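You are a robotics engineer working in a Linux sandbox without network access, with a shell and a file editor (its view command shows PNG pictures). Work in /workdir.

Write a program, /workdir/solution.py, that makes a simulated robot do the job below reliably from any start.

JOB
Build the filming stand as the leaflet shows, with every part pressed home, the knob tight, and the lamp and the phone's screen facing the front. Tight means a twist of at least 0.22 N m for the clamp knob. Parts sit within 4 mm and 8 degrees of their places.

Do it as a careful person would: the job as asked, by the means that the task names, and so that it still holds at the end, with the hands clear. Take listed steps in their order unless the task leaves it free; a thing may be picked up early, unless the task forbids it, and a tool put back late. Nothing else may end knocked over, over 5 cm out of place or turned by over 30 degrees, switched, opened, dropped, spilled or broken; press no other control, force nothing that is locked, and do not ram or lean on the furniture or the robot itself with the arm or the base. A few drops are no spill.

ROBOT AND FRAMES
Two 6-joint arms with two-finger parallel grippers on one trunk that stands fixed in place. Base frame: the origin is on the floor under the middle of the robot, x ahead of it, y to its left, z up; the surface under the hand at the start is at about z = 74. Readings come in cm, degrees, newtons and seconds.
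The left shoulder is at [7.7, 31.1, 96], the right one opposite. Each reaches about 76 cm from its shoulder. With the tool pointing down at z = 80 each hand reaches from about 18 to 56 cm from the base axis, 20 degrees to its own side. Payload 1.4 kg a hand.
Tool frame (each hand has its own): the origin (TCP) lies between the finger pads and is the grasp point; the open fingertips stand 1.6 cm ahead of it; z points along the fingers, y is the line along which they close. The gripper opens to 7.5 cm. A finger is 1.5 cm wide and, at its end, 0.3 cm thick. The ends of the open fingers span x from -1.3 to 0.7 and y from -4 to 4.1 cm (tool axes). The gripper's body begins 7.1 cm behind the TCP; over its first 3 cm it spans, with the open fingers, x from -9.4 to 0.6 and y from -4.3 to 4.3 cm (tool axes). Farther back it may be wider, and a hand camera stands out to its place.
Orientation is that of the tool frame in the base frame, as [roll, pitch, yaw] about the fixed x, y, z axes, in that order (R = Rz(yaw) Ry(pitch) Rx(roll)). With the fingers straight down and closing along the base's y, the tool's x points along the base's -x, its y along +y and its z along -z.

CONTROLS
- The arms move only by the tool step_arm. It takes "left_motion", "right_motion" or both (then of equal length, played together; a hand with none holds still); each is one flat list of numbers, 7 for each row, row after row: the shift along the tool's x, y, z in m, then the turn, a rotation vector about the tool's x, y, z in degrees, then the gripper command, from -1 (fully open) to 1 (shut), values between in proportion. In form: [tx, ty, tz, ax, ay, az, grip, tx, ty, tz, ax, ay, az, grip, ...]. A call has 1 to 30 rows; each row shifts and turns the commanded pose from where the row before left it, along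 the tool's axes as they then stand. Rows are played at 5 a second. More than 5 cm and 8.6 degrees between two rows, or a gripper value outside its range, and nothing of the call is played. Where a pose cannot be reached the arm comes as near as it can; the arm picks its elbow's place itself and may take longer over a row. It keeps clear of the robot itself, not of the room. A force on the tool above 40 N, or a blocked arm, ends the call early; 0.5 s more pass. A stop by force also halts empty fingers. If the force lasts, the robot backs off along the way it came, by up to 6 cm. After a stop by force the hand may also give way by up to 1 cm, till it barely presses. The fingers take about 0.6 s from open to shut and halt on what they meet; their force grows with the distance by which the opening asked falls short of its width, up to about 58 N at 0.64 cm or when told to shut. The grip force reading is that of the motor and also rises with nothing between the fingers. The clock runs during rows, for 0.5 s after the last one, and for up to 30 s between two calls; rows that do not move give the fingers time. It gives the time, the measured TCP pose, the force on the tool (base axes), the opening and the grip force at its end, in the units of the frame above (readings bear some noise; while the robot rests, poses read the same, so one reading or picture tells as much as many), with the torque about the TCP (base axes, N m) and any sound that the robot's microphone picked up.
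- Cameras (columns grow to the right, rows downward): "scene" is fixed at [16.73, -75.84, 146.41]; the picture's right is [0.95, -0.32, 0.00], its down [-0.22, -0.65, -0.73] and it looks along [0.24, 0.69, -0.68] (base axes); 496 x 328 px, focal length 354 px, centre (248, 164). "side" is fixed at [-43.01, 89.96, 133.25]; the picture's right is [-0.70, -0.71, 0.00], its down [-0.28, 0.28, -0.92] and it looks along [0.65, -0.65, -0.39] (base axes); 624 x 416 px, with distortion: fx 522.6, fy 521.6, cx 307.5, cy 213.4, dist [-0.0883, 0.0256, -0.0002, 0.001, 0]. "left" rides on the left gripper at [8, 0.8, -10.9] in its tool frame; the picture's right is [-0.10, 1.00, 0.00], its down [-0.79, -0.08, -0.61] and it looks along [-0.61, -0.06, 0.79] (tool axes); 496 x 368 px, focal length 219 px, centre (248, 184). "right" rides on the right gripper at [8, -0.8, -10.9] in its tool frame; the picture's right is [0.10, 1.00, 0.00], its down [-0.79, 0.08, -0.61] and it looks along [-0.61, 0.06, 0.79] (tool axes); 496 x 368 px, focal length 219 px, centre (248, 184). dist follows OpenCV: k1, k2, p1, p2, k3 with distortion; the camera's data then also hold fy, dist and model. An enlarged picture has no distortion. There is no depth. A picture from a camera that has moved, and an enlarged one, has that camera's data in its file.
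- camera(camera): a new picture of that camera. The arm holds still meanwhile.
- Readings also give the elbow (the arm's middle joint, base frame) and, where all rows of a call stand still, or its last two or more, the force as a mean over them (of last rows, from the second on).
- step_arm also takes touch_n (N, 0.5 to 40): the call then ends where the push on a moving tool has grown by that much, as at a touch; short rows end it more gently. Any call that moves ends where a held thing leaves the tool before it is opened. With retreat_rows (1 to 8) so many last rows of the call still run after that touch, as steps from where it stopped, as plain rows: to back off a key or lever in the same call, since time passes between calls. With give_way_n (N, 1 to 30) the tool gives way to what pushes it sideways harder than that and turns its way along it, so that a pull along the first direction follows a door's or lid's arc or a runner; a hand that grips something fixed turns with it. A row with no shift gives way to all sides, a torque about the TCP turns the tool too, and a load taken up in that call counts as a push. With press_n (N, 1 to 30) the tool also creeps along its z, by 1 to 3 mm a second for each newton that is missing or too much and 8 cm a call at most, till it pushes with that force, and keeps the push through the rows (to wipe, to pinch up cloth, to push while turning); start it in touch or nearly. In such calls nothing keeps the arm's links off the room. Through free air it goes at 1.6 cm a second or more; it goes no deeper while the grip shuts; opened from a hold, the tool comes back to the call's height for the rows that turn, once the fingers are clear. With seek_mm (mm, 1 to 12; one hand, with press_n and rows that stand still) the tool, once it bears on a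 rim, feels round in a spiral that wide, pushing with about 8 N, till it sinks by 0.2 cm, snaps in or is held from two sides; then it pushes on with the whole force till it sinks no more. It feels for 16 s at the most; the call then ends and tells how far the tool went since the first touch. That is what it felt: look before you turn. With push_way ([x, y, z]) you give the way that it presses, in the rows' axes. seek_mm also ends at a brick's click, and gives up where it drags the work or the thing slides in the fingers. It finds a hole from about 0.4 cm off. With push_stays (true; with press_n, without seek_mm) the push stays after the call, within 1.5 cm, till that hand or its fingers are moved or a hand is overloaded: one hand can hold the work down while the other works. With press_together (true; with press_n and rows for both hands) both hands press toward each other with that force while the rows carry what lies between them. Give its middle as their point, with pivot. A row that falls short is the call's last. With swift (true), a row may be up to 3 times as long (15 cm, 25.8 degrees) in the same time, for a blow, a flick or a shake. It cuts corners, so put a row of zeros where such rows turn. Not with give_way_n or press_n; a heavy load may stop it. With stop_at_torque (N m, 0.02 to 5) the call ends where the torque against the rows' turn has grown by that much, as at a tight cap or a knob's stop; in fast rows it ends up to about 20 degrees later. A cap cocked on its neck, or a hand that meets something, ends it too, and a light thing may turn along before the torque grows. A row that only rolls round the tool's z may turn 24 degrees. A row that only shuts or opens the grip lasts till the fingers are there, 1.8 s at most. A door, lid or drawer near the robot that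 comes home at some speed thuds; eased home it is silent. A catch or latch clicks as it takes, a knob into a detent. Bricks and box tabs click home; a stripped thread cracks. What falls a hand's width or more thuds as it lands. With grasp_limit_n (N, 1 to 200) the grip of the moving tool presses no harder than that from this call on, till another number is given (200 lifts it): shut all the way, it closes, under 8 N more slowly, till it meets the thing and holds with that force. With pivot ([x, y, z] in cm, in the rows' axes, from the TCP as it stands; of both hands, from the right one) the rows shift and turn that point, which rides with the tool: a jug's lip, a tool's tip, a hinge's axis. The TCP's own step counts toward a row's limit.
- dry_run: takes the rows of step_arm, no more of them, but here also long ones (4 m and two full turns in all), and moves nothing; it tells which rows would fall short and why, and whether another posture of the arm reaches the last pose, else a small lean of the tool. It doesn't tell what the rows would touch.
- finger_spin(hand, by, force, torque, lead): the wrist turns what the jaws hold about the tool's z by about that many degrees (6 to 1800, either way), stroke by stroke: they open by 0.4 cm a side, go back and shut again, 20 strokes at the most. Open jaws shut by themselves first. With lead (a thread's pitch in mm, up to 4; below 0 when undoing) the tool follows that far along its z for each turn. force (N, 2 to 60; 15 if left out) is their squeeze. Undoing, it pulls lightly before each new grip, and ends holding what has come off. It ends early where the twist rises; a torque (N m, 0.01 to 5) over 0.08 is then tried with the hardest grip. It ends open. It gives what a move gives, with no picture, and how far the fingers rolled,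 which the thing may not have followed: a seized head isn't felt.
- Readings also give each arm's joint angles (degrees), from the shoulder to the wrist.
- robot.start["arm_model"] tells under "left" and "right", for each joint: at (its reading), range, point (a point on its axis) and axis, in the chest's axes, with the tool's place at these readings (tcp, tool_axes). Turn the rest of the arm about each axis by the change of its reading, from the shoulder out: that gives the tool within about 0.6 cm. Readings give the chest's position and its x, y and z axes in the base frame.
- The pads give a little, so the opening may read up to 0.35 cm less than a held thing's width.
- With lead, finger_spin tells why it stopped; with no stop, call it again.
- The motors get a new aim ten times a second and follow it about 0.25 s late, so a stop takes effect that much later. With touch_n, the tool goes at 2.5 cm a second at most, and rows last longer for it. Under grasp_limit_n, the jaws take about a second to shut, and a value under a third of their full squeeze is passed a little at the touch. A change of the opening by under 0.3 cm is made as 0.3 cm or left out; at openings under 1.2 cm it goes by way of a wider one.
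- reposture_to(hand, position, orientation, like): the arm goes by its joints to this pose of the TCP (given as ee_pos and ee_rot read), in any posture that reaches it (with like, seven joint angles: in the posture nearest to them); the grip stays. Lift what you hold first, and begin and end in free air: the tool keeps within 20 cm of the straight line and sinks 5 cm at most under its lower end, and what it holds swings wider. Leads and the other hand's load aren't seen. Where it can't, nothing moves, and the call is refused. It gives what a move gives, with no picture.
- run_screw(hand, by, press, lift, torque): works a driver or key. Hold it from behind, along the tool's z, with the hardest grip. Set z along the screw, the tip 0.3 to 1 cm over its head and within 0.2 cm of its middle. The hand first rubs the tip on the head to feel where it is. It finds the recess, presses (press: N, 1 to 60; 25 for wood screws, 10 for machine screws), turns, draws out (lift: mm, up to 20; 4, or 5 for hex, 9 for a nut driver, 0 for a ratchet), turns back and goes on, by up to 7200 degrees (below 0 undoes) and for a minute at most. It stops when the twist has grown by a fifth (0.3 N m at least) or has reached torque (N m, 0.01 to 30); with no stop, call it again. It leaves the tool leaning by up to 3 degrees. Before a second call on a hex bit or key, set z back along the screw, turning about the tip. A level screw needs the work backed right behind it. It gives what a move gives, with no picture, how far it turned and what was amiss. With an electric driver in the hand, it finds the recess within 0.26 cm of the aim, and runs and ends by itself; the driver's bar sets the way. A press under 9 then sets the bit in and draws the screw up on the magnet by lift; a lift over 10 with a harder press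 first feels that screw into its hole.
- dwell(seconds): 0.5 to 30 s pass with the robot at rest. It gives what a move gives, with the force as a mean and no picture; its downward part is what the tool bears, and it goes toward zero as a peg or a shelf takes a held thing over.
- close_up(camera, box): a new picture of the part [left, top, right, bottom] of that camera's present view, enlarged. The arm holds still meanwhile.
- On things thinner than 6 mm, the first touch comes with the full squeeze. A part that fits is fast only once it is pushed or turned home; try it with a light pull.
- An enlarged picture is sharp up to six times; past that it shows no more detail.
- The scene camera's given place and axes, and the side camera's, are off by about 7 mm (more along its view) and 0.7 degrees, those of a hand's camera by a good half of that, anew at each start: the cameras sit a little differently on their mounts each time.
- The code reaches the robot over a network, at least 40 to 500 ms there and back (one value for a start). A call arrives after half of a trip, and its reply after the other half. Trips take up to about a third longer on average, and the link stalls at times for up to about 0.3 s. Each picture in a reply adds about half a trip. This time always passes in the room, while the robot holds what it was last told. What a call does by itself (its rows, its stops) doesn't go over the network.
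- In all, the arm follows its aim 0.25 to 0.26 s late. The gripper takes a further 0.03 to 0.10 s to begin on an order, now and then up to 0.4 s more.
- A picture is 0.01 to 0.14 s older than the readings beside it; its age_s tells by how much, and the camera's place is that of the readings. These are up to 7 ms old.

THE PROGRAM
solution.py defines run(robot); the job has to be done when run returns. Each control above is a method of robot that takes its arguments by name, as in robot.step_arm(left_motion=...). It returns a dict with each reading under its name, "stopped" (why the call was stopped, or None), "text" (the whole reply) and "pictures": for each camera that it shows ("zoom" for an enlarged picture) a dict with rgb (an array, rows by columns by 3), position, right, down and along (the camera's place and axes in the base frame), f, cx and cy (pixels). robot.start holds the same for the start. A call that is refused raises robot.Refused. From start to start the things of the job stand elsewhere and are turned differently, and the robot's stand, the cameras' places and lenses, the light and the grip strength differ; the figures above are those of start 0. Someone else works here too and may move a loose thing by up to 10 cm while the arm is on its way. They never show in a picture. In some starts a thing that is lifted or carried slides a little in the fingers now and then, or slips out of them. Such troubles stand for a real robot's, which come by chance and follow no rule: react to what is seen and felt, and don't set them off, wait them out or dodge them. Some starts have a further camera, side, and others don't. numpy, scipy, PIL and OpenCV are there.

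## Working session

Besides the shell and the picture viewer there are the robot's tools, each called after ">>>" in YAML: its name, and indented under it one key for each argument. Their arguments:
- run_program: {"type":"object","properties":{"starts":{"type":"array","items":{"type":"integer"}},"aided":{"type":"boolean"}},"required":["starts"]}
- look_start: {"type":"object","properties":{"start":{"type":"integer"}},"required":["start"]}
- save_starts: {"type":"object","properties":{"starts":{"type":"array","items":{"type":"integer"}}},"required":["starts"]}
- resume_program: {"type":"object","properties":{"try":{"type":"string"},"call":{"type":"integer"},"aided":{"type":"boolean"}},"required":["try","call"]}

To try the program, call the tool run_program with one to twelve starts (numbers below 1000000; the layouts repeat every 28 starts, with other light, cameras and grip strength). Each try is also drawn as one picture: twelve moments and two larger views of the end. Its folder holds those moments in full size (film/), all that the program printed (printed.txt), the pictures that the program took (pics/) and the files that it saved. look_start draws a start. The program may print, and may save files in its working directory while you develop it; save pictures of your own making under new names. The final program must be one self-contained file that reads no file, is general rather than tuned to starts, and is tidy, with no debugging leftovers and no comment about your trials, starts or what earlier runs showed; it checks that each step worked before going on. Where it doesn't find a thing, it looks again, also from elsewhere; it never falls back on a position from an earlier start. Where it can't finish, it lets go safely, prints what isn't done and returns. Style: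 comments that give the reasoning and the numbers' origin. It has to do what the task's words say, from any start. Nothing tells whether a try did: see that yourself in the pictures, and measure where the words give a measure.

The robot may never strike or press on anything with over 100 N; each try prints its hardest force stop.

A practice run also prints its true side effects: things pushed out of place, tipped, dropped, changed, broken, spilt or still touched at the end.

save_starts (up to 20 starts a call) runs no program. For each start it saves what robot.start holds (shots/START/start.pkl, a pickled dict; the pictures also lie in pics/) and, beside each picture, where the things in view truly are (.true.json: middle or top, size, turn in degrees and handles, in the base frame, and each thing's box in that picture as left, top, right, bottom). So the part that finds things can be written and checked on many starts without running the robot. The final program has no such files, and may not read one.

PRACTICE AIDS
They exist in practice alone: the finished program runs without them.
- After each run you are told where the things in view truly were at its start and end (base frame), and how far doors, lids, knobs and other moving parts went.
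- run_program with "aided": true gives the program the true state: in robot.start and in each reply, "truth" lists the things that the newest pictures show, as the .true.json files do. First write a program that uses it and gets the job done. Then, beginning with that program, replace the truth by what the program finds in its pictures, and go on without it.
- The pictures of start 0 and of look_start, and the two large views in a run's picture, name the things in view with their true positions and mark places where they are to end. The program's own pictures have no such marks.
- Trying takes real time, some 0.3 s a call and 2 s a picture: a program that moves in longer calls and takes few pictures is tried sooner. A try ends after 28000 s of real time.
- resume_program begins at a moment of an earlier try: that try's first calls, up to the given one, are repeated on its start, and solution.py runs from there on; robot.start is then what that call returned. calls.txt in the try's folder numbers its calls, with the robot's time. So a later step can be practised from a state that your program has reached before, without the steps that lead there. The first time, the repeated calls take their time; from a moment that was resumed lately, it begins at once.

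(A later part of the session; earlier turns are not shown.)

```bash
cd /workdir && cat src/k_job.py
```

```text
from j_scout import *

# --------------------------------------------------------------------------------------
# The job.
# --------------------------------------------------------------------------------------
ORDER = (REMOTE, COLUMN, SLEEVE, SHORT_ARM, SLEEVE, LONG_ARM, SLEEVE, MEDIUM_ARM, KNOB, CRADLE, LAMP, MICROPHONE, PHONE, WINDSCREEN)
UNCLAMPED = (REMOTE, CRADLE, LAMP, MICROPHONE, PHONE, WINDSCREEN)


def nearest_turn(thing, goal):
    """The symmetry by which a part at its goal is turned."""
    return inv(nearest(thing, goal.T))


class Job:
    def __init__(self, robot):
        self.robot = Link(robot)
        self.bench = Bench(self.robot)
        self.planner, self.scout = Planner(self.bench), Scout(self.bench)
        self.base, self.built, self.placed, self.done = None, [], {}, {}

    # ---- looking while at work

    def look_at_load(self, arm, guesses=()):
        """See how the hand holds its load. guesses: other poses that it may have in the hand."""
        bench, thing = self.bench, arm.load
        for margin in (1 + len(guesses) / 3, 4):
            view = bench.picture(arm.side, thing.corners, margin)
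            if margin == 4:
                # It may have slid or swung far between the pads.
                poses = arm.T @ np.array([shift(x, 0, z) @ about(PAD * Z, turn(Y, angle)) @ thing.local
                                          for x, z, angle in RANDOM.normal(size=(4000, 3)) * (0.9, 0.9, 25)])
                search = Search(bench, [view], True)
                guesses = inv(arm.T) @ search.unlike(thing.kind, poses, search.judge(thing.kind, poses, 0.2), 4)
            if len(guesses):
                cov = spread(0.25, 0.1, 0.25, 4, 4, 4)
                best = max((fit([view], [(thing.shape, np.eye(4))], arm.T @ local, in_axes(arm.T, cov)) for local in guesses),
                           key=lambda result: result.support)
                if best.support > SEEN:
                    thing.reset(arm, inv(arm.T) @ best.T, cov / 4)
            if bench.observe(view, thing, jump=SLIP).support > SEEN:
                return
        thing.tumbled = True
        raise Trouble(f"the {thing.name} does not sit in the hand as it should")

    def look_at_stand(self, arm, points=None, margin=1.0, jump=None, camera=None, also=()):
        """Fit the held part and all built parts in one picture, so that the camera's errors cancel."""
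        view = self.bench.picture(camera or arm.side, points, margin)
        whole = self.bench.observe(view, self.base, jump, self.built[1:])
        for thing in [*self.built, *also][len(self.built) == 1:]:
            self.bench.observe(view, thing)
        if arm.load:
            self.bench.observe(view, arm.load, jump=SLIP if view.name in SIDES else None)
        return whole.support

    # ---- taking and letting go

    def grasp(self, thing, pick):
        """Come in along the fingers, close them on the thing, and check the width."""
        bench, arm = self.bench, pick.arm
        offered = isinstance(thing.parent, Arm)
        if not offered:
            self.planner.tried.append((arm, thing.T @ pick.grasp))
            bench.park(arm.twin)
        arm.opening = pick.opening
        bench.go(arm, thing.T @ pick.grasp @ shift(z=-STAND_OFF if offered else -BACK))
        for back in (BACK, 2) if offered else (2,):
            view, before = bench.picture(arm.side, thing.corners, 2.5 if back == BACK else 1.5), thing.T
            result = bench.observe(view, thing, jump=SLIP if offered else NUDGE if bench.loose(thing) else None)
            # If it is hidden from here, the last look has to do.
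            if result.support < SEEN and result.count > 35:
                thing.checked = False
                raise Trouble(f"the {thing.name} is not where it was")
            if not offered and np.linalg.norm(thing.corners - apply(before, thing.kind.body.corners), axis=1).max() > 2.5:
                raise Trouble(f"the {thing.name} has moved")
            if not arm.line(thing.T @ pick.grasp @ shift(z=-back), 0.3):
                raise Trouble(f"the hand was stopped short of the {thing.name}")
        T = thing.T @ pick.grasp
        arm.settle(T @ shift(z=-2), T[:3, 3], in_axes(T, spread(0.2, 0.15, 0.4, 2, 2, 2)))
        if not arm.line(T, 0.3):
            raise Trouble(f"the hand was stopped short of the {thing.name}")
        arm.settle(T, T[:3, 3], in_axes(T, spread(0.15, 0.12, 0.12, 2, 2, 2)))
        # 8 N hold the foam well, and flatten it by a third.
        arm.grip(0, 8 if thing.kind.soft else FULL_GRIP)
        # The pads give, so the opening reads up to 0.35 cm less than the width. What is pinched askew may swing square.
        least = 0.4 * pick.width if pick.skewed or thing.kind.soft else pick.width - 0.5
        if not least < arm.width < pick.width + 0.25:
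            thing.checked = False
            raise Trouble(f"the fingers did not close on the {thing.name} as planned")

    def take(self, thing, pick):
        """Grasp a thing and lift it clear of where it lay or stood, or have the other hand let go of it."""
        arm, giver = pick.arm, thing.parent if isinstance(thing.parent, Arm) else None
        self.grasp(thing, pick)
        if giver:
            self.let_go(giver, arm, STAND_OFF)
        else:
            thing.hand_to(arm)
        # The pads square the thing up and centre it.
        held, middle = thing.local, apply(thing.local @ pick.grasp, PAD * Z)
        axes = np.array([way * held[:3, :3] @ axis for _, axis, _, _ in thing.kind.grips for way in (1, -1)])
        across = axes[axes[:, 1].argmax()] if pick.skewed else (held @ pick.grasp)[:3, 1]
        squared = shift(y=-middle[1]) @ about(middle, swing(across, Y)) @ held
        thing.reset(arm, squared, spread(0.15, 0.05, 0.15, 1, 2, 1))
        arm.load = thing
        if giver:
            self.bench.park(giver)
        elif not arm.line(shift(z=3) @ arm.T, 0.3):
            raise Trouble(f"the {thing.name} did not come up freely")
        self.look_at_load(arm, slide(held, squared, 4) if pick.skewed else ())

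    def let_go(self, arm, parent=None, back=BACK, width=0.0):
        """Open just enough to leave, also if what was gripped springs back to a width, and draw back along the fingers."""
        thing, arm.load = arm.load, None
        if thing:
            thing.hand_to(parent)
            width = np.ptp(thing.kind.body.corners[:, 0]) * thing.kind.soft
        arm.grip(max(arm.width, width) + 1.2)
        arm.line(arm.T @ shift(z=-back))

    def find(self, kind):
        """A thing of this kind that is not built in yet: the one in hand, or else the nearest to the stand."""
        things = [t for t in self.bench.all(kind) if t not in self.built] or [self.scout.missing(kind)]
        return min(things, key=lambda t: (self.bench.loose(t), norm(t.middle - (self.base or t).middle)))

    def lift(self, thing, goal=None):
        self.scout.inspect(thing)
        # The search for a grasp in a tight place goes partly by chance.
        for _ in range(4):
            pick = self.planner.pick(thing, goal)
            if pick:
                return self.take(thing, pick)
        thing.checked = False
        raise Trouble(f"no way to take the {thing.name}")

    def fetch(self, thing, goal):
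        """Get a part into a grasp with which it can be fitted, and bring it over its mate."""
        bench, planner = self.bench, self.planner
        for _ in range(8):
            if not isinstance(thing.parent, Arm):
                self.lift(thing, goal)
            arm, held = thing.parent, thing.local
            self.withdraw(arm, goal)
            direct = planner.direct(arm, goal)
            meeting, pick = planner.meeting(arm, goal) if direct.cost > PASS + 4 else (None, None)
            cost = min(direct.cost, pick.cost if pick else np.inf)
            spot = planner.putting(arm, goal) if cost > PUT + 4 else None
            if spot and spot.cost < cost:
                self.set_down(spot)
            elif cost < direct.cost:
                bench.go(arm, meeting @ inv(thing.local))
                self.look_at_load(arm)
                self.take(thing, pick)
            elif cost < np.inf:
                bench.park(arm.twin)
                spare = leeway(arm.joints(direct.tool_at(goal.rise + 1))) > 2
                bench.go(arm, direct.tool_at(goal.rise + spare))
                self.look_at_load(arm)
                if max(np.divide(apart(held, thing.local), (0.5, 6))) < 1:
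                    return direct
        raise Trouble(f"no way to carry the {thing.name}")

    def withdraw(self, arm, goal):
        """Lift the load straight out of its mate, if it is in or on it."""
        offset = arm.load.T[:3, 3] - goal.T[:3, 3]
        if norm(offset[:2]) < 2 and offset[2] < goal.rise:
            arm.line(shift(z=goal.rise + 0.5 - offset[2]) @ arm.T, 0.2)

    def set_down(self, plan):
        bench, arm = self.bench, plan.arm
        thing = arm.load
        bench.park(arm.twin)
        bench.go(arm, plan.tool_at(2))
        if not thing.tumbled:
            self.look_at_load(arm)
        arm.line(plan.tool_at(1), 0.2)
        arm.settle(plan.tool_at(1), thing.middle, spread(0.4, 0.4, 0.3, 1.5, 1.5, 3))
        arm.line(plan.tool_at(plan.short or -0.25), 0.12)
        self.let_go(arm, bench.room)
        bench.lay(thing)
        thing.loosen(spread(0.15, 0.15, 0.5, 4, 4, 2))
        bench.rests_like(thing, plan.T)
        thing.checked = bench.observe(bench.picture(arm.side, thing.corners, 1.5), thing, jump=NUDGE).support > 0.5
        thing.checked &= not thing.tumbled

    def put_aside(self, thing):
        if not isinstance(thing.parent, Arm):
            self.lift(thing)
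        spot = self.planner.putting(thing.parent) or self.planner.lowering(thing.parent)
        if spot is None:
            raise Trouble(f"no room to put the {thing.name} down")
        self.set_down(spot)

    # ---- the base

    def drag(self, base, pick, path):
        """Slide the base along a path. It weighs 2.6 kg, of which the hand bears its payload of 1.4."""
        bench, arm = self.bench, pick.arm
        self.grasp(base, pick)
        base.hand_to(arm)
        arm.load = base
        # The rest of its weight makes 7 N of friction, and twists the wrist by 4 degrees.
        twist = sum(between(A, B)[5] for A, B in zip(path, path[1:]))
        beyond = path[-1] @ turn(Z, np.clip(math.degrees(twist) / 2, -4, 4))
        way = (path[-1, :3, 3] - path[0, :3, 3]) * (1, 1, 0)
        # Much faster than 1 cm a second, the base chatters and takes the board along.
        arm.follow(arm.joints(np.array([*path[1:], beyond]) @ inv(base.local)), 0.13, force=7 * way / max(norm(way), 6))
        arm.load = None
        bench.lay(base)
        arm.play([arm.rest(arm.q)] * 2)
        self.let_go(arm)
        base.loosen(spread(0.6, 0.6, 1, 5, 5, 3))
        bench.rests_like(base, path[0])
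        bench.board.loosen(spread(0.4, 0.4, 0, 0, 0, 0.6))
        base.checked = False

    def move_base(self):
        bench = self.bench
        base = self.base = self.find(BASE)
        for _ in range(8):
            self.scout.inspect(base)
            path, blocking = self.planner.base_path(base)
            bench.reserved = [(BASE.body, T) for T in ([base.T] if path is None else path[::2])]
            for thing in sorted(blocking, key=lambda t: -t.middle[2]):
                self.put_aside(thing)
            if path is None:
                break
            self.drag(base, *self.planner.dragging(base, path))
        bench.reserved = [(Shape(box(28, 20, 0, 20, "black", (2, 0)), None), base.T)]
        self.built = [base]

    # ---- fitting a part

    def hover(self, plan, gap, slack, aside=(0, 0), tries=6):
        """Hold the load's lower end a gap over its mate's mouth, to within some slack."""
        T = shift(*aside) @ plan.tool_at(plan.goal.depth + gap)
        if abs(plan.offset[2] - plan.goal.depth - gap) > 0.3:
            plan.arm.line(T, 0.2)
        plan.arm.settle(T, plan.mouth, spread(slack, slack, 3 * slack, *[16 * slack] * 3), tries)

    def look_across(self, plan):
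        """Have the free hand see the load and its mate from the side, if it can get there."""
        arm, middle = plan.arm, plan.T[:3, 3] + plan.goal.depth * Z
        eye = arm.eye.T[:3, 3] - middle
        try:
            self.bench.go_look(middle, 22, middle + np.array([eye, eye * (-1, -1, 1), Z]), arm)
        except Trouble as trouble:
            return print(f"Leaving out a view: {trouble}.")
        self.look_at_stand(arm, np.vstack([plan.goal.parent.corners, arm.load.corners]), 2, camera=arm.twin.side)

    def line_up(self, plan, across):
        """Bring the load just over its mate's mouth, and see from all sides how the two stand."""
        arm = plan.arm
        self.hover(plan, 0.8, 0.15)
        self.look_at_stand(arm, np.vstack([plan.goal.parent.corners, arm.load.corners]))
        if across:
            self.look_across(plan)
        self.hover(plan, 0.4, 0.1)
        for camera in self.bench.eyes.keys() - SIDES:
            self.look_at_stand(arm, plan.mouth[None], 6, camera=camera)
        self.look_at_stand(arm, plan.mouth + np.outer((2.5, -1.5), Z), 3)

    def tap(self, plan, aside):
        """Lower the load lightly a little aside of the mouth's middle; returns where it starts and where it ends."""
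        self.hover(plan, 0.3, 0.05, aside, 3)
        start = plan.offset[:2]
        plan.arm.line(shift(*aside) @ plan.tool_at(plan.goal.depth - 0.75), 0.1, force=-Z)
        return np.array([start, plan.offset[:2]])

    def enter(self, plan):
        """Bring the load's lower end into its mate.

        The parts have no chamfers and about 1 mm of play, and the cameras are as far out. The wrist is too soft
        to slide a part about on a rim, so it is tapped down, each time where the mouth now most likely is.
        """
        arm, goal = plan.arm, plan.goal
        if self.look_at_stand(arm, jump=NUDGE) < 0.25:
            self.base.checked = False
            raise Trouble("the stand is not where it was")
        self.hover(plan, goal.rise - goal.depth, 0.15)
        # Of an offset at a slot, only the part across it counts.
        drift, tight = np.zeros(2), np.outer(goal.T[:2, 1], goal.T[:2, 1]) if goal.finish == "slot" else np.eye(2)
        for doubt, taps in ((0.09, 4), (0.09, 6), (0.15, 8), (0.22, 8)):
            # The holding hand's camera is a poor judge of the phone and of the foam.
            self.line_up(plan, taps > 4 or goal.finish == "slot" or arm.load.kind.soft)
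            mouths = doubt * RANDOM.normal(size=(600, 2)) @ tight
            odds, near = np.ones(600), np.exp(-((mouths[:, None] - mouths) ** 2).sum(2) / (2 * 0.06 ** 2))
            for _ in range(taps):
                start, end = self.tap(plan, mouths[(near @ odds).argmax()] - drift / 2) @ tight
                if plan.offset[2] < goal.depth - min(0.42, goal.depth / 2):
                    return
                # The load creeps sideways as it comes down and bears on the rim, and has tried all that way.
                drift += 0.6 * (end - start - drift)
                for spot in np.linspace(start, end, 4):
                    odds *= 1 - 0.5 * np.exp(-((mouths - spot) ** 2).sum(1) / (2 * 0.06 ** 2))
        raise Trouble(f"the {arm.load.name} does not go in")

    def sink(self, plan):
        """Slide the load down in short strokes, each aimed at the mate's axis anew. If it sticks, press a little."""
        stuck, lowest = 0, plan.offset[2]
        while stuck < 4 and lowest > plan.short + 0.25:
            plan.arm.line(plan.tool_at(max(plan.short - 0.1, lowest - 2)), 0.2, force=-2 * stuck * Z)
            stuck, lowest = stuck + 1 if plan.offset[2] > lowest - 0.15 else 0, min(lowest, plan.offset[2])

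    def slot_in(self, plan):
        """Put a long part into a slot that is barely longer: one corner first, on to the slot's end, and then level.

        Leaning by 7 degrees, its other corner stays 1.8 cm higher, and the slot's walls guide it down. It is led
        0.7 cm past the end, so that the soft wrist keeps it there with a newton or two.
        """
        arm, goal, half = plan.arm, plan.goal, plan.arm.load.kind.shape.high[0]
        leaning = max((Drop(0, arm, goal, shift(-way) @ about(way * half * X, turn(Y, 7 * way)), tip=way * half * X)
                       for way in (1, -1)), key=lambda option: leeway(arm.joints(option.tool_at(goal.rise))))
        self.enter(leaning)
        onward, half_in = plan.T[:3, :3] @ unit(leaning.tip), leaning.tool_at(goal.depth / 2)
        at_end = shift(*1.7 * onward) @ half_in
        arm.follow(arm.joints(np.array([half_in, *slide(at_end, shift(*0.7 * onward) @ plan.tool_at(0.3), 4)])), 0.1)
        self.sink(plan)
        self.look_across(plan)
        if plan.offset[2] > 0.45:
            raise Trouble(f"the {arm.load.name} does not lie in its slot")

    def push(self, arm):
        """Push straight down, ever harder, up to 32 N: catches take 25 at most. A snap is followed through by 4 N more."""
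        force, catches = 2, self.robot.open_catches
        arm.grip(0)
        while force < 32 and self.robot.open_catches >= catches:
            force += 6
            if not arm.play([arm.rest(arm.q, -(force - step) * Z) for step in (3, 0, 0)]):
                break
        if self.robot.open_catches < catches:
            arm.play([arm.rest(arm.q, -(force + 4) * Z)] * 3)
        arm.play([arm.rest(arm.q, -share * force * Z) for share in (0.7, 0.4, 0.15)])
        arm.play([arm.rest(arm.q)])

    def tighten(self, knob, goal):
        """Screw the knob down, stroke by stroke, until it sits on the top hub and a fresh stroke hardly turns it.

        The strokes stop at 0.42 N m: about twice what is asked for, since the reading is rough, and half what the thread bears.
        """
        bench = self.bench
        arm, stroke = self.planner.stroke(knob)
        bench.park(arm.twin)
        arm.opening = 5.0
        bench.go(arm, knob.T @ stroke[0] @ shift(z=-BACK))
        self.look_at_stand(arm, knob.corners, 3, also=[knob])
        # The thread takes six turns.
        for _ in range(4 + 600 // len(stroke)):
            T = knob.T @ stroke[0]
            arm.line(T, 0.3)
            arm.settle(T, T[:3, 3], in_axes(T, spread(0.15, 0.12, 0.2, 2, 2, 4)))
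            arm.grip(0)
            if not 3.2 < arm.width < 3.9:
                raise Trouble("the fingers did not close on the knob")
            arm.follow(arm.joints(knob.T @ stroke[1:]), 0.7, force=-Z, stop_at_torque=0.42)
            resists = "torque" in str(arm.reply["stopped"])
            arm.grip(5.0)
            reached = np.argmin([apart(arm.T, knob.T @ G)[1] for G in stroke])
            arm.follow(arm.joints(shift(z=0.3) @ knob.T @ stroke[reached::-1]), 1.3)
            knob.loosen(spread(0.01, 0.01, 0.1, 0.1, 0.1, 0.1))
            self.look_at_stand(arm, knob.corners, 2, also=[knob])
            if resists and reached < 5 and knob.local[2, 3] < goal.local[2, 3] + 0.25:
                return self.let_go(arm)
        raise Trouble("the knob does not get tight")

    def look_for_hang(self, views, thing, goal):
        """Fit a part in its seat and in each way that it may hang above it, and believe the best.

        Returns its support, or None if the views show too little of the part.
        """
        bench = self.bench
        symmetry = nearest_turn(thing, goal)
        hangs = [shift(z=z) for z in np.arange(0, min(goal.depth, 3) + 0.3, 0.4)]
        if goal.finish == "slot":
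            half = thing.kind.shape.high[0]
            hangs += [shift(0.3 * way, 0, goal.depth / 2) @ turn(Y, -way * math.degrees(goal.depth / half / 2)) for way in (1, -1)]
        others = [(t.shape, t.T) for t in bench.things if not (t is thing or bench.rides_on(t, thing) or t.kind is WORK_BOARD)]
        riders = [(t.shape, inv(thing.T) @ t.T) for t in bench.things if t is thing or bench.rides_on(t, thing)]
        views = [view for view in views if not bench.edge_on(view, thing)]
        tallies = np.zeros((len(hangs), 2))
        for view, (tally, hang) in itertools.product(views, zip(tallies, hangs)):
            view.camera = view.eye.T
            result = fit([view], riders, goal.T @ hang @ symmetry, in_axes(goal.T, 3 * SEATED), others)
            tally += result.support * result.count, result.count
        if tallies[0, 1] < 35:
            return None
        supports = tallies[:, 0] / np.maximum(tallies[:, 1], 35)
        # Hanging takes more evidence than sitting.
        best = np.argmax(supports + 0.04 * (np.arange(len(hangs)) == 0))
        thing.reset(goal.parent, goal.local @ hangs[best] @ symmetry, SEATED + spread(0, 0, 0.15 * (best > 0), 0, 0, 0))
        for view in views:
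            bench.observe(view, thing)
        return supports[best]

    def look_at_seat(self, arm, thing, goal):
        """Take a part to be in its seat, and check that. Returns how far above its place it is."""
        thing.reset(goal.parent, goal.local @ nearest_turn(thing, goal), SEATED)
        self.look_at_stand(arm, thing.corners, 3)
        for other_sides in range(3):
            view = self.bench.picture(arm.side, thing.corners, 2)
            if (self.look_for_hang([view], thing, goal) or 0) > SEEN:
                return thing.local[2, 3] - goal.local[2, 3]
            if other_sides < 2:
                arm = self.bench.go_look(thing.middle, 24, [view.camera[:3, 3]])
                self.look_at_stand(arm, thing.corners, 6, NUDGE)
        self.lose(thing)
        raise Trouble(f"the {thing.name} is not in its seat")

    def bring(self, thing, goal):
        """Put a part into its seat and let go. Returns the arm that has the better sight of it."""
        plan = self.fetch(thing, goal)
        if goal.finish == "slot":
            self.slot_in(plan)
        else:
            self.enter(plan)
            self.sink(plan)
        if goal.finish == "press" and wrist_lever(plan.arm.T) < 7:
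            self.push(plan.arm)
        self.let_go(plan.arm, goal.parent)
        return plan.arm.twin if goal.finish == "slot" else plan.arm

    def press_home(self, thing, goal, high):
        """Press a seated part, each time from a new grasp, until it sits low and its catch has been heard."""
        for presses in range(4):
            latched = self.robot.open_catches <= 0
            # After three pushes, a catch that stays silent has taken unheard.
            if high < (0.6 if latched and goal.finish == "press" else 0.3) and (latched or presses == 3):
                return
            if presses < 3:
                pick = self.planner.pressing(thing)
                self.grasp(thing, pick)
                self.push(pick.arm)
                self.let_go(pick.arm, width=pick.width)
                high = self.look_at_seat(pick.arm, thing, goal)
        raise Trouble(f"the {thing.name} does not go home")

    def fit_part(self, kind, goal, afresh):
        """One step of the leaflet, from whatever state an earlier try has left; afresh: from a new grasp."""
        thing = self.find(kind)
        self.scout.inspect(self.base)
        if isinstance(thing.parent, Arm) and (thing.tumbled or afresh):
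            self.withdraw(thing.parent, goal)
            spot = self.planner.putting(thing.parent)
            if spot:
                self.set_down(spot)
                thing.checked = False
        # What faces backward, or hangs on the end of its slot, has to come out again.
        amiss = kind in BACKS and apart(thing.T, goal.T)[1] > (3.5 if goal.finish == "slot" else 90)
        if thing.parent is not goal.parent or afresh or amiss:
            arm = self.bring(thing, goal)
        else:
            arm = self.bench.go_look(thing.middle, 24)
        high = self.look_at_seat(arm, thing, goal)
        if goal.finish == "turn":
            self.tighten(thing, goal)
        elif goal.finish == "slot" and high > 0.6:
            raise Trouble(f"the {thing.name} hangs on the end of its slot")
        else:
            self.press_home(thing, goal, high)
        return thing

    # ---- mishaps, and the whole

    def lose(self, thing):
        """A thing has fallen: it lies somewhere below, any way up."""
        thing.reset(self.bench.room, shift(*thing.middle[:2], BOARD) @ thing.kind.rests[0], spread(4, 4, 1, 20, 20, 20))
        thing.checked, thing.sure, thing.tumbled = False, False, True

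    def recover(self, goal=None):
        """After a mishap: see what the hands still hold, and free the empty ones."""
        bench, reply = self.bench, self.robot.call("dwell", seconds=0.5)
        for arm in bench.arms.values():
            arm.take(reply)
            thing = arm.load
            if thing and arm.width < 0.4:
                arm.load = None
                # What slips out over its mate most likely drops into it.
                if goal and norm((thing.T - goal.T)[:2, 3]) < 0.5:
                    thing.hand_to(goal.parent)
                else:
                    self.lose(thing)
        for arm in bench.arms.values():
            if not arm.load and bench.clearance(arm, arm.q[None])[0] < 2:
                self.let_go(arm, back=STAND_OFF if arm.twin.load else BACK)
            elif arm.load and goal:
                self.withdraw(arm, goal)

    def attempt(self, step, goal=None):
        """Do a step, trying again after mishaps; the step is told whether to start afresh."""
        for tries in range(6):
            try:
                if tries:
                    self.recover(goal)
                return step(tries in (2, 4))
            except Exception as trouble:
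                print(f"Trying again: {trouble}.")
        raise Trouble("six tries have failed")

    def look_over(self):
        """Look at the finished stand from three sides. Returns the steps whose parts are not as they should be."""
        bench, views = self.bench, []
        middle = apply(self.base.T, (*SOCKET, 17))
        for _ in range(3):
            arm = bench.go_look(middle, 32, [middle + Z] + [view.camera[:3, 3] for view in views])
            self.look_at_stand(arm, jump=NUDGE)
            views.append(bench.keep(bench.picture(arm.side, np.vstack([t.corners for t in self.built]))))
        search, wrong = Search(bench, views), []
        for step, (thing, goal) in self.done.items():
            support = self.look_for_hang(views, thing, goal) if thing.kind in UNCLAMPED else None
            if support is None:
                continue
            if support < 0.25:
                self.lose(thing)
            elif thing.kind in BACKS and search.facing(thing.kind, thing.T) < -0.1:
                thing.reset(thing.parent, thing.local @ turn(Z, 180), SEATED)
            elif thing.local[2, 3] < goal.local[2, 3] + 0.35:
                continue
            wrong.append(step)
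        return wrong

    def build(self):
        for step, (kind, goal) in enumerate(leaflet(self.base, self.placed)):
            if step not in self.done:
                self.robot.open_catches = int(goal.finish == "press")
                thing = self.attempt(functools.partial(self.fit_part, kind, goal), goal)
                self.built.append(thing)
                self.placed[kind], self.done[step] = thing, (thing, goal)

    def work(self):
        self.attempt(lambda afresh: self.scout.survey())
        self.attempt(lambda afresh: self.move_base())
        for _ in range(3):
            self.build()
            wrong = self.attempt(lambda afresh: self.look_over())
            if not wrong:
                return
            for step in wrong:
                self.built.remove(self.done.pop(step)[0])
        raise Trouble("some parts do not stay as they should")

    def stand_clear(self):
        """Put down whatever is still held, and take both hands away."""
        for arm in self.bench.arms.values():
            if arm.load:
                self.put_aside(arm.load)
        for arm in self.bench.arms.values():
            self.bench.park(arm)


def run(robot):
    job = Job(robot)
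    try:
        job.work()
        print("The stand is built and checked.")
    except Trouble as trouble:
        print(f"Giving up: {trouble}. Not done:", ", ".join(kind.name for step, kind in enumerate(ORDER) if step not in job.done))
    try:
        job.recover()
        job.attempt(lambda afresh: job.stand_clear())
    except Exception as trouble:
        print(f"The hands are not clear: {trouble}.")
```

```bash
cd /workdir && sed -n 266,298p src/h_plan.py && cat src/j_scout.py && cat src/g_bench.py
```

```text
    def meeting(self, giver, goal):
        """The best pose in which to pass the load on toward its goal, and the other hand's pick there."""
        bench, taker, kind, obstacles = self.bench, giver.twin, giver.load.kind, self.bench.obstacles()
        gives, takes = Holds([inv(giver.load.local)], [giver.width + 0.2], [0]), self.takes(taker, kind, goal, obstacles)
        if not len(takes):
            return None, None
        poses, costs = self.passing(giver, kind, gives, takes, 5000)
        j, costs = costs[:, 0].argmin(1), costs[:, 0].min(1)
        order = np.argsort(costs)[:min(300, np.isfinite(costs).sum())]
        poses, j, costs = poses[order], j[order], costs[order]
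        gap, balls = bench.thing_gaps(kind, poses, obstacles), []
        for arm, tools in ((giver, poses @ gives.poses), (taker, poses @ takes.poses[j])):
            for back in (STAND_OFF, 0):
                frames = arm.frames(arm.joints(tools @ shift(z=-back), True))
                gap = np.min([gap, bench.arm_gaps(arm, frames, obstacles, False), bench.hand_gaps(frames[:, 6], WIDEST, obstacles)], 0)
            balls.append(arm_balls(frames))
        # Leaving out the fingers, the arms have to stay as far apart as the robot itself would keep them.
        bodies = np.arange(len(BALL_RADII)) != FINGER_BALL
        apart_by = ball_gaps(*balls)[:, bodies][:, :, bodies]
        costs += np.where((gap > 2) & (apart_by.min((1, 2), initial=9) > -1), 2 / np.maximum(gap, 2), np.inf)
        if np.isinf(costs.min(initial=np.inf)):
            return None, None
        k = costs.argmin()
        return poses[k], Pick(costs[k], taker, takes.poses[j[k]], takes.widths[j[k]], min(takes.widths[j[k]] + 1.6, WIDEST))

    # ---- whole moves

    def skewed_holds(self, arm, thing, obstacles):
        """Pinches at a slant to a thing's faces. Where they are needed few fit, so the roomiest are varied over and over."""
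        kind, plain, count = thing.kind, all_holds(thing.kind), 40000
        which, skews = RANDOM.integers(len(plain), size=count), SKEWS * RANDOM.uniform(-1, 1, (count, 5))
        for step in (0.25, 0.2, 0.12, 0.08, 0):
            poses = skewed(plain.poses[which], skews)
from i_search import *

# --------------------------------------------------------------------------------------
# Where to look: over the whole table at first, then closely at each thing before it is taken.
# --------------------------------------------------------------------------------------
LANDMARKS = [PARTS_BLOCK, PHONE_BLOCK, BASE, LONG_ARM, MEDIUM_ARM, SHORT_ARM]
SMALL_PARTS = [PHONE, KNOB, SLEEVE, SLEEVE, SLEEVE, WINDSCREEN, REMOTE, LAMP, CRADLE, COLUMN, MICROPHONE]
FAINT = 0.12  # true fits score 0.2 to 0.6, chance ones seldom over 0.15
# Points in the board's frame at which the hands' cameras are aimed; each sees some 15 cm round its point.
STATIONS = [(-35, 11), (-33, -11), (-11, -11), (-11, 11), (11, 11), (11, -11), (33, -11), (35, 11)]


def patch_of_table(T, wide, deep):
    return apply(T, [(x * wide / 2, y * deep / 2, z) for x in (-1, 1) for y in (-1, 1) for z in (0, 3)])


class Scout:
    def __init__(self, bench):
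        self.bench = bench

    def scene_tiles(self):
        """Enlarged pictures of the board and the table round it, from the fixed camera."""
        return [self.bench.picture("scene", patch_of_table(self.bench.board.T @ shift(x, y), 36, 25))
                for x in (-36, 0, 36) for y in (-11, 14)]

    def hand_views(self, points, avoid=(), margin=16):
        bench, views = self.bench, []
        for point in points:
            try:
                arm = bench.go_look(point, 38, avoid)
                views.append(bench.keep(bench.picture(arm.side, point[None], margin)))
            except Trouble as trouble:
                print(f"Leaving out a view: {trouble}.")
        return views

    def stations(self, further=1.0):
        return apply(self.bench.board.T, [(further * x, further * y, 0) for x, y in STATIONS])

    def locate_board(self):
        bench = self.bench
        for name in sorted(bench.eyes.keys() - SIDES):
            search = Search(bench, [bench.picture(name)])
            share, T = find_board(search.clues[0])
            if share > 0.3:
                result = fit([search.clues[0].view], [(WORK_BOARD.shape, np.eye(4))], T, spread(0.8, 0.8, 0.2, 0.3, 0.3, 1))
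                return search.adopt(WORK_BOARD, result)
        raise Trouble("the work board is not to be seen")

    def survey(self):
        bench = self.bench
        bench.things = []
        # Until the things are known, the arms keep above the tallest, a column standing in its block.
        tallest = BOARD - TABLE + 16.1
        bench.unseen = [(Shape(box(70, 160, 0, tallest, "black"), None), shift(52, 0, TABLE))]
        for arm in bench.arms.values():
            bench.calibrate_eye(arm)
            bench.park(arm)
        board = self.locate_board()
        leaflet_zone = Shape(box(120, 20, 0, 27, "black", (0, 38)), None), board.T
        bench.unseen = [(Shape(box(120, 44, 0, tallest, "black", (0, 8)), None), board.T), leaflet_zone]
        views = self.scene_tiles()
        if bench.picture("scene").unhidden(self.stations(), []).mean() < 0.8:
            # A parked arm is in the camera's way; stretched forward, it hides another part of the board.
            arm = bench.arms["left" if bench.eyes["scene"].T[1, 3] > 0 else "right"]
            bench.go(arm, shift(*foot(arm.side)) @ shift(24, 0, 4) @ turn(Y, 180))
            views += self.scene_tiles()
        self.clear_up(*self.take_stock(views, self.hand_views(self.stations())))
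        bench.unseen = [] if bench.all(LEAFLET) else [leaflet_zone]
        for thing in bench.things:
            if thing is not board:
                bench.lay(thing)

    def calibrate(self, groups):
        """Correct the cameras and the arms' readings by the large things, which all lie flat on the board.

        Each group of views is searched by itself. Sightings that agree are of one thing and tie their
        cameras together; one that agrees with no other, as a wrong one would, stays by itself.
        """
        bench, sightings, marks = self.bench, [], []
        for views in groups:
            search = Search(bench, views, askew=2.5 * (views[0].name in SIDES))
            for kind in LANDMARKS:
                result = search.best(PHONE_IN_BLOCK if kind is PHONE_BLOCK else kind)
                for view in search.showing(kind, result.T)[:1] if result.score > 0.19 else ():
                    sightings.append((result, kind, view, inv(view.camera) @ result.T))
        for result, kind, view, seen in sorted(sightings, key=lambda sighting: -sighting[0].score):
            T = view.eye.T @ seen
            # From so far, a thing's range and lean are much less sure than its place in the picture.
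            floor, sight = spread(0.08, 0.08, 0.08, 1.5, 1.5, 0.6), T[:3, 3] - view.eye.T[:3, 3]
            floor[:3, :3] += (0.015 * norm(sight) / min(norm(sight), 110)) ** 2 * np.outer(sight, sight)
            flat = shift(*T[:2, 3], BOARD) @ turn(Z, heading(T[:, 0]))
            marks.append(Thing(kind, bench.room, flat, spread(5, 5, 0.05, 0.2, 0.2, 10)))
            for mark in marks:
                H, off = mark.jacobian(T[:3, 3]) - view.eye.jacobian(T[:3, 3]), between(mark.T, T)
                if mark.kind is kind and off @ inv(bench.belief.covariance(H) + result.cov + floor) @ off < 22:
                    bench.belief.update(H, inv(result.cov), inv(result.cov) @ off, floor)
                    break

    def take_stock(self, far_views, near_views):
        """Find what these views show. Returns the search and the kinds that are missing."""
        self.calibrate([far_views] + [[view] for view in near_views])
        search = Search(self.bench, far_views + near_views)
        missing = search.collect(LANDMARKS, 0.2)
        for view in near_views:
            search.check(view)
        return search, search.collect(missing + [LEAFLET] + SMALL_PARTS, FAINT)

    def clear_up(self, search, missing):
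        """Take closer views of what is in doubt, and wider ones while something is missing; then seek both anew."""
        bench, dropped = self.bench, []
        for further in (1.3, 0.6, 1.0):
            doubtful = [t for t in bench.things if not t.sure and t.kind not in (WORK_BOARD, LEAFLET)]
            lacking = set(missing) - {LEAFLET}
            if not lacking and (further == 1.0 or not doubtful):
                break
            for point, margin in [(t.middle, t.shape.reach + 5) for t in doubtful] + [(p, 16) for p in self.stations(further) if lacking]:
                eyes = [clue.view.camera[:3, 3] for clue in search.clues if clue.view.holds(clue.view.project(point), 40)]
                search.admit(self.hand_views([point], eyes[-2:], margin))
            bench.things = [t for t in bench.things if t not in doubtful]
            missing, dropped = search.collect(missing + [t.kind for t in doubtful], FAINT), dropped + doubtful
        # An earlier doubtful fit is better than none, if its place is still free.
        for thing in dropped:
            others = [(shape, T) for shape, T in bench.hiders() if all(shape is not kind.body for kind in SUPPORTS)]
            if thing.kind in missing and bench.gaps(thing.middle[None, None], np.zeros(1), others, False)[0] > 0.5:
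                missing.remove(thing.kind)
                bench.things.append(thing)

    def look_for(self, thing, views, doubted=()):
        """Seek a thing in some views and believe a fair fit; the doubted things are not taken as known."""
        bench, known = self.bench, self.bench.things
        bench.things = [t for t in known if t is not thing and t not in doubted and not bench.rides_on(t, thing)]
        try:
            search = Search(bench, views, thing.tumbled)
            result = search.best(thing.kind, thing.T)
            if result.score > FAINT:
                search.adopt(thing.kind, result, thing)
                bench.lay(thing)
        finally:
            bench.things = known
        return result

    def confirm(self, thing):
        """Look at a thing from near, and from further sides while it is not clear how it lies."""
        bench, kind, views = self.bench, thing.kind, []
        while len(views) < 3:
            arm = bench.go_look(thing.middle, 21 + kind.shape.reach / 2, [view.camera[:3, 3] for view in views])
            views.append(bench.keep(bench.picture(arm.side, thing.corners, 4)))
            bench.observe(views[-1], thing, NUDGE if len(views) == 1 else None, least=0.5)
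            result = self.look_for(thing, views)
            if result.score > 0.25 and result.clear or result.score < FAINT and len(views) > 1:
                break
        return result.score > FAINT

    def seek(self, thing):
        """Find a thing that is not where it was thought to be: nearby at first, then anywhere, then from other sides."""
        bench, here, eyes = self.bench, np.r_[thing.middle[:2], BOARD], []
        for points in ([here], self.stations(), self.stations(1.3)):
            views = self.hand_views(points, eyes)
            eyes += [view.camera[:3, 3] for view in views]
            for arm in bench.arms.values():
                bench.park(arm)
            views += self.scene_tiles() if len(points) > 1 else [bench.picture("scene", patch_of_table(shift(*here), 28, 28))]
            # What has only been seen from afar may be this very thing, taken for another.
            doubted = [t for t in bench.things if not (t.checked or t.sure) and t.kind in SMALL_PARTS and t.kind is not thing.kind]
            for others in ([], doubted)[:1 + bool(doubted)]:
                if self.look_for(thing, views, others).score > FAINT and self.confirm(thing):
                    return True
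        return False

    def inspect(self, thing):
        """Make sure of where and how a loose thing lies."""
        if not (thing.checked or self.confirm(thing) or self.seek(thing)):
            raise Trouble(f"the {thing.name} is nowhere to be seen")
        thing.checked, thing.tumbled = True, False

    def missing(self, kind):
        """Seek a thing that has not been seen at all."""
        thing = Thing(kind, self.bench.room, self.bench.board.T @ kind.rests[0], spread(2, 2, 2, 5, 5, 5))
        self.bench.things.append(thing)
        if not self.seek(thing):
            self.bench.things.remove(thing)
            raise Trouble(f"no {kind.name} is to be seen")
        thing.checked = True
        return thing
from f_arm import *

# --------------------------------------------------------------------------------------
# The workplace as a whole: looking at things, and finding a free way among them.
# --------------------------------------------------------------------------------------
SLIP = spread(0.5, 0.05, 0.5, 2, 9, 2)            # how a thing may slide between the pads, in the tool's axes
NUDGE = spread(0.8, 0.8, 0, 0, 0, 8)              # how a thing may be pushed about on the table
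SEATED = spread(0.04, 0.04, 0.04, 0.6, 0.6, 1.5)  # the play of a part in its seat
SEEN = 0.35                                       # the share of a thing's edges that a picture has to bear out
ATTITUDES = np.array([turn(Y, -outward) @ turn(X, sideways) @ turn(Z, yaw) @ turn(Y, 180) for outward in range(-30, 71, 10)
                      for sideways in range(-60, 61, 20) for yaw in range(-120, 121, 30)])


class Bench:
    def __init__(self, robot):
        self.robot, self.room, self.things = robot, Room(), []
        self.belief, self.reserved, self.unseen, self.greys = self.room.belief, [], [], {}
        self.arms = {side: Arm(robot, side, self.room) for side in SIDES}
        self.arms["left"].twin, self.arms["right"].twin = self.arms["right"], self.arms["left"]
        self.lenses = robot.start["pictures"]
        self.eyes = {name: self.arms[name].eye if name in SIDES else
                     Frame(self.room, camera_pose(picture), spread(0.6, 0.6, 0.6, 0.6, 0.6, 0.6))
                     for name, picture in self.lenses.items()}

    def add(self, kind, T, cov):
        self.things.append(Thing(kind, self.room, T, cov))
        return self.things[-1]

    @property
    def board(self):
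        return next(t for t in self.things if t.kind is WORK_BOARD)

    def all(self, kind):
        return [t for t in self.things if t.kind is kind]

    def standing(self):
        return [t for t in self.things if not isinstance(t.parent, Arm)]

    def on_table(self, points):
        """Roughly: the table goes on for 20 cm round the board, but for 4 cm only at the robot's side."""
        if not self.all(WORK_BOARD):
            return (np.abs(points[..., :2] - (48, 0)) < (34, 68)).all(-1)
        return (np.abs(apply(inv(self.board.T), points)[..., :2] - (0, 5)) < (62, 30)).all(-1)

    def lay(self, thing):
        """A thing lies loose from now on. What lies on the board goes along if the board is pushed."""
        on_board = (np.abs(apply(inv(self.board.T), thing.middle)[:2]) < (42, 17.5)).all()
        thing.hand_to(self.board if on_board else self.room)

    def loose(self, thing):
        return thing.parent in (self.room, self.board)

    def rides_on(self, thing, other):
        return isinstance(thing, Thing) and (thing.parent is other or self.rides_on(thing.parent, other))

    # ---- looking

    def view(self, name, picture):
        """Wrap a picture with its camera and with what the robot hides in it."""
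        arm = self.arms.get(name)
        if arm:
            arm.moved_to(camera_pose(picture) @ inv(arm.mount))
        covers = [(hand_outline(round(a.width, 1), a is not arm), inv(self.eyes[name].T) @ a.T) for a in self.arms.values()]
        covers.append((TRUNK, inv(self.eyes[name].T)))
        balls = [ball for a in self.arms.values() if a is not arm
                 for ball in zip(arm_balls(a.frames(a.q))[:LINK_BALLS], BALL_RADII)]
        view = View(picture, self.eyes[name].T, covers, balls)
        view.eye, view.name = self.eyes[name], name
        return view

    def picture(self, name, points=None, margin=1.0):
        """A new picture, enlarged round some points with a margin in cm."""
        lens = View(self.lenses[name], self.eyes[name].T)
        if points is None:
            half, middle = lens.size / 2, lens.size / 2
        else:
            pixels = np.clip(lens.project(points), 0, lens.size)
            near = max(np.linalg.norm(points - lens.camera[:3, 3], axis=1).min(), 5)
            half = np.ptp(pixels, axis=0) / 2 + margin * lens.f / near
            # An enlarged picture is sharp up to six times.
            half = lens.size / 2 * np.clip((half / (lens.size / 2)).max(), 1 / 6, 1)
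            middle = np.clip((pixels.min(0) + pixels.max(0)) / 2, half, lens.size - half)
        corners = [int(round(v)) for v in (*(middle - half), *(middle + half))]
        return self.view(name, self.robot.call("close_up", camera=name, box=corners)["pictures"]["zoom"])

    def keep(self, view):
        """Pin a view's camera to the room, so that the view stays of use after the arm has moved on."""
        view.eye = Frame(view.eye, np.eye(4), np.zeros((6, 6)))
        view.eye.hand_to(self.room)
        return view

    def hiders(self, *but):
        return [(t.kind.body, t.T) for t in self.things if t not in but and t.kind is not WORK_BOARD]

    def observe(self, view, thing, jump=None, riders=(), least=SEEN):
        """Fit a thing in a view and, if enough of its edges are there, believe it. Returns the fit.

        jump: the covariance of a slip or a push that the thing may or may not have had.
        riders: things that are fitted as one with it; together they are harder to mistake.
        """
        T, view.camera = thing.T, view.eye.T
        H = thing.jacobian(T[:3, 3]) - view.eye.jacobian(T[:3, 3])
        others = [(t.shape, t.T) for t in self.things if t not in (thing, *riders) and t.kind is not WORK_BOARD]
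        # However sharp the picture, the shapes and the lens are true to 0.15 mm across, 0.4 % in range.
        sight = thing.middle - view.camera[:3, 3]
        floor = spread(0.015, 0.015, 0.015, 0.15, 0.15, 0.15) + 4 * SEATED * bool(riders)
        floor[:3, :3] += 0.004 ** 2 * np.outer(sight, sight)
        if self.edge_on(view, thing):
            floor, jump = floor + in_axes(T, spread(0.6, 0, 0.6, 0, 5, 0)), None
        if thing.kind.soft and isinstance(thing.parent, Arm) and view.eye is thing.parent.eye:
            floor[:3, :3] += 0.02 ** 2 * np.outer(sight, sight)
            self.see_squash(view, thing, others)
        prior, items = self.belief.covariance(H) + floor, [(t.shape, inv(T) @ t.T) for t in (thing, *riders)]
        result = fit([view], items, T, prior, others)
        if jump is not None:
            wider = prior + in_axes(thing.parent.T, jump)
            afar = max((fit([view], items, T, wider, others, start, wide=start is None) for start in (result.T, None, None)),
                       key=lambda option: option.support)
            change = between(T, afar.T)
            surprise = change @ inv(prior + afar.cov) @ change
            better = afar.support > result.support + (-0.02 if surprise > 25 else 0.07)
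            # A few edge points can be fitted almost anywhere.
            if better and afar.support >= least and afar.count > 35:
                thing.loosen(jump)
                result, prior = afar, wider
        if result.support >= least:
            self.believe(H, T, prior, result, floor)
        return result

    def edge_on(self, view, thing):
        """Seen from within its own plane, the phone shows little of where in that plane it is."""
        return thing.kind is PHONE and abs(unit(thing.middle - view.eye.T[:3, 3]) @ thing.T[:3, 1]) < 0.25

    def see_squash(self, view, thing, others):
        """Foam flattens evenly between the pads, to 1.7 mm more than the opening reads, but may also keep round."""
        across, whole = thing.local[1, :3], thing.kind.shape
        flattening = 1 - (thing.parent.width + 0.17) / np.ptp(whole.corners[:, 0])
        flat = Shape(moved(whole.solids, pose(np.eye(3) - flattening * np.outer(across, across))), 0.08)
        cov = spread(0.2, 0.2, 0.2, 3, 3, 3)
        thing.squashed = max((flat, whole), key=lambda shape: fit([view], [(shape, np.eye(4))], thing.T, cov, others).support)

    def believe(self, H, T, prior, result, floor):
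        self.belief.update(H, result.information, (result.information + inv(prior)) @ between(T, result.T), floor)

    def rests_like(self, thing, T):
        """A thing has come to rest with the height and the lean of this pose."""
        goal = nudge(thing.T, np.r_[0, 0, T[2, 3] - thing.T[2, 3], rotvec(swing(thing.T[:3, :3] @ T[2, :3], Z)[:3, :3])])
        information = inv(spread(1e3, 1e3, 0.02, 0.1, 0.1, 1e4))
        self.belief.update(thing.jacobian(thing.T[:3, 3]), information, information @ between(thing.T, goal), 0)

    def calibrate_eye(self, arm):
        """Find where the hand's camera truly sits, from the fingers in its picture."""
        fingers = Shape(finger(1, arm.width) + finger(-1, arm.width))
        view = self.picture(arm.side, apply(arm.T, fingers.corners[fingers.corners[:, 2] > -2]), 1.5)
        view.covers = []
        T = arm.T
        H = arm.jacobian(T[:3, 3]) - arm.eye.jacobian(T[:3, 3])
        floor = spread(0.03, 0.02, 0.05, 0.3, 0.3, 0.3)
        prior = self.belief.covariance(H) + floor
        result = fit([view], [(fingers, np.eye(4))], T, prior)
        if result.support > 0.4:
            self.believe(H, T, prior, result, floor)
        return result

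    # ---- clearance

    def obstacles(self, *but):
        return [(t.kind.body, t.T) for t in self.standing() if t not in but] + self.unseen

    def gaps(self, points, radii, obstacles, table=True):
        """For each row of balls: the least distance to the table and the obstacles, up to 4 cm."""
        gap = np.minimum((points[..., 2] - radii - TABLE).min(-1), 4.0) if table else np.full(len(points), 4.0)
        low, high = points.min(-2), points.max(-2)
        for shape, T in obstacles:
            corners = apply(T, shape.corners)
            lower, upper = corners.min(0) - 4 - radii.max(), corners.max(0) + 4 + radii.max()
            rows = np.flatnonzero(((high > lower) & (low < upper)).all(-1))
            row, ball = np.nonzero(((points[rows] > lower) & (points[rows] < upper)).all(-1))
            if len(row):
                np.minimum.at(gap, rows[row], shape.distance(apply(inv(T), points[rows[row], ball])) - radii[ball])
        return gap

    def hand_gaps(self, tools, opening, obstacles):
        return self.gaps(apply(tools, hand_points(opening)), HAND[:, 3], obstacles + [(TRUNK, np.eye(4))])

    def thing_gaps(self, kind, poses, obstacles):
        return self.gaps(apply(poses, kind.probes), np.zeros(len(kind.probes)), obstacles)

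    def arm_gaps(self, arm, frames, obstacles, other=True):
        """The links against the things and the trunk, the hand against its upper arm, and all against the other arm."""
        balls = arm_balls(frames)
        gap = np.minimum(self.gaps(balls[:, :LINK_BALLS], BALL_RADII[:LINK_BALLS], obstacles),
                         (TRUNK.distance(balls[:, 6:LINK_BALLS]) - BALL_RADII[6:LINK_BALLS]).min(-1) + 1)
        gap = np.minimum(gap, ball_gaps(balls, balls)[:, :UPPER_BALLS, LINK_BALLS:].min((1, 2)) + 1)
        if other:
            gap = np.minimum(gap, ball_gaps(balls, arm_balls(arm.twin.frames(arm.twin.q))).min((1, 2)) - 1)
        return gap

    def clearance(self, arm, Q, other=True):
        frames = arm.frames(Q)
        obstacles = self.obstacles() + [(t.kind.body, t.T) for t in self.things if other and t.parent is arm.twin]
        gap = np.minimum(self.arm_gaps(arm, frames, obstacles, other),
                         self.hand_gaps(frames[:, 6], max(arm.width, arm.opening), obstacles))
        if arm.load:
            gap = np.minimum(gap, self.thing_gaps(arm.load.kind, frames[:, 6] @ arm.load.local, obstacles))
        return gap

    # ---- going places

    def route(self, arm, goal):
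        """Joint waypoints to the goal that keep 2 cm clear, or near the ends as clear as these are."""
        ends = np.array([arm.q, goal])
        tools, end_gaps = arm.frames(ends)[:, 6], self.clearance(arm, ends)

        def lifted(end, height):
            return np.clip(arm.joints(shift(z=max(0, height - tools[end, 2, 3])) @ tools[end]), LOW + 1, HIGH - 1)

        def candidates():
            yield []
            for rise in (3, 6, 9, 13, 17, 22):
                height = tools[:, 2, 3].min() + rise
                yield [lifted(0, height), lifted(1, height)]
            for rise in (2, 5, 9):
                height = tools[:, 2, 3].max() + rise
                yield [lifted(0, height), lifted(1, height)]
            for attempt in range(120):
                up = [lifted(end, tools[end, 2, 3] + RANDOM.uniform(0, 14)) for end in (0, 1)]
                via = (up[0] + up[1]) / 2 + (RANDOM.normal(size=6) * (8, 8, 10, 15, 10, 25) - (0, 8, 5, 0, 0, 0)) * (0.4 + attempt / 70)
                yield [up[0], np.clip(via, LOW + 1, HIGH - 1), up[1]]

        best = -np.inf, None
        for vias in candidates():
            way = np.array([arm.q, *vias, goal])
            marks = np.r_[0, np.cumsum(np.abs(np.diff(way, axis=0)) @ (0.7, 0.6, 0.6, 0.4, 0.3, 0.15) + 1e-6)]
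            stops = np.linspace(0, marks[-1], 3 + int(marks[-1] / 2))
            Q = np.array([np.interp(stops, marks, joint) for joint in way.T]).T
            needed = np.minimum(2.0, np.minimum(end_gaps[0] + 0.08 * stops, end_gaps[1] + 0.08 * stops[::-1]) - 0.25)
            spare = (self.clearance(arm, Q) - needed).min()
            if spare >= 0:
                return Q[1:]
            best = max(best, (spare, Q[1:]), key=lambda option: option[0])
        if best[0] < -1.0:
            raise Trouble(f"no free way for the {arm.side} arm")
        return best[1]

    def go(self, arm, T, speed=1.0):
        goal = arm.joints(T)
        if leeway(goal) < -1:
            raise Trouble(f"out of the {arm.side} arm's reach")
        if not arm.follow(self.route(arm, goal), speed):
            raise Trouble(f"the {arm.side} arm was stopped on its way")

    def park(self, arm):
        """Out to the arm's own side and a little back, where it is in the way of neither the other arm nor the cameras."""
        T = shift(*foot(arm.side)) @ turn(Z, 105 * SIDES[arm.side]) @ shift(19, 0, 4) @ turn(Y, 180)
        if apart(arm.T, T)[0] > 4:
            self.go(arm, T)

    def viewpoints(self, point, distance, avoid, busy=None):
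        """Arms and tool poses from which a hand's camera has a clear sight of a point, the best first."""
        options, hiders = [], self.hiders() + [(TRUNK, np.eye(4))]
        for arm in [busy.twin] if busy else self.arms.values():
            # The fingers fill the lower half of the picture, so the point goes into the upper half.
            sight = apply(arm.eye.local, distance * unit(Z - 0.38 * Y))
            tools = shift(*point) @ turn(Z, heading(point - foot(arm.side))) @ ATTITUDES @ shift(*-sight)
            Q, rays = arm.joints(tools, True), unit(apply(tools, arm.eye.local[None, :3, 3])[:, 0] - point)
            cost = 10 * (1 - rays[:, 2]) + 5 / np.maximum(leeway(Q), 1) + np.abs(Q - arm.q).max(1) / 100
            for eye in avoid:
                cost += 6 * np.clip((rays @ unit(eye - point) - 0.85) / 0.15, 0, 1)
            good = np.flatnonzero(leeway(Q) > 3)
            options += [(cost[i], arm, tools[i], rays[i]) for i in good[self.clearance(arm, Q[good], bool(busy)) > 2]]
        if busy:
            hiders.append((hand_outline(round(busy.width, 1), True), busy.T))
        for _, arm, T, ray in sorted(options, key=lambda option: option[0]):
            line = point + np.outer(np.arange(5, distance - 5), ray)
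            if self.gaps(line[None], np.zeros(len(line)), hiders)[0] > 0.7:
                yield arm, T

    def go_look(self, point, distance, avoid=(), busy=None):
        """Bring a hand's camera over a point, this near if it can, and unlike the eyes to avoid. A busy arm stays."""
        for further in (0, 6, 12, 18):
            for arm, T in self.viewpoints(point, distance + further, avoid, busy):
                if not busy:
                    self.park(arm.twin)
                self.go(arm, T)
                return arm
        raise Trouble("no place to look from")
```

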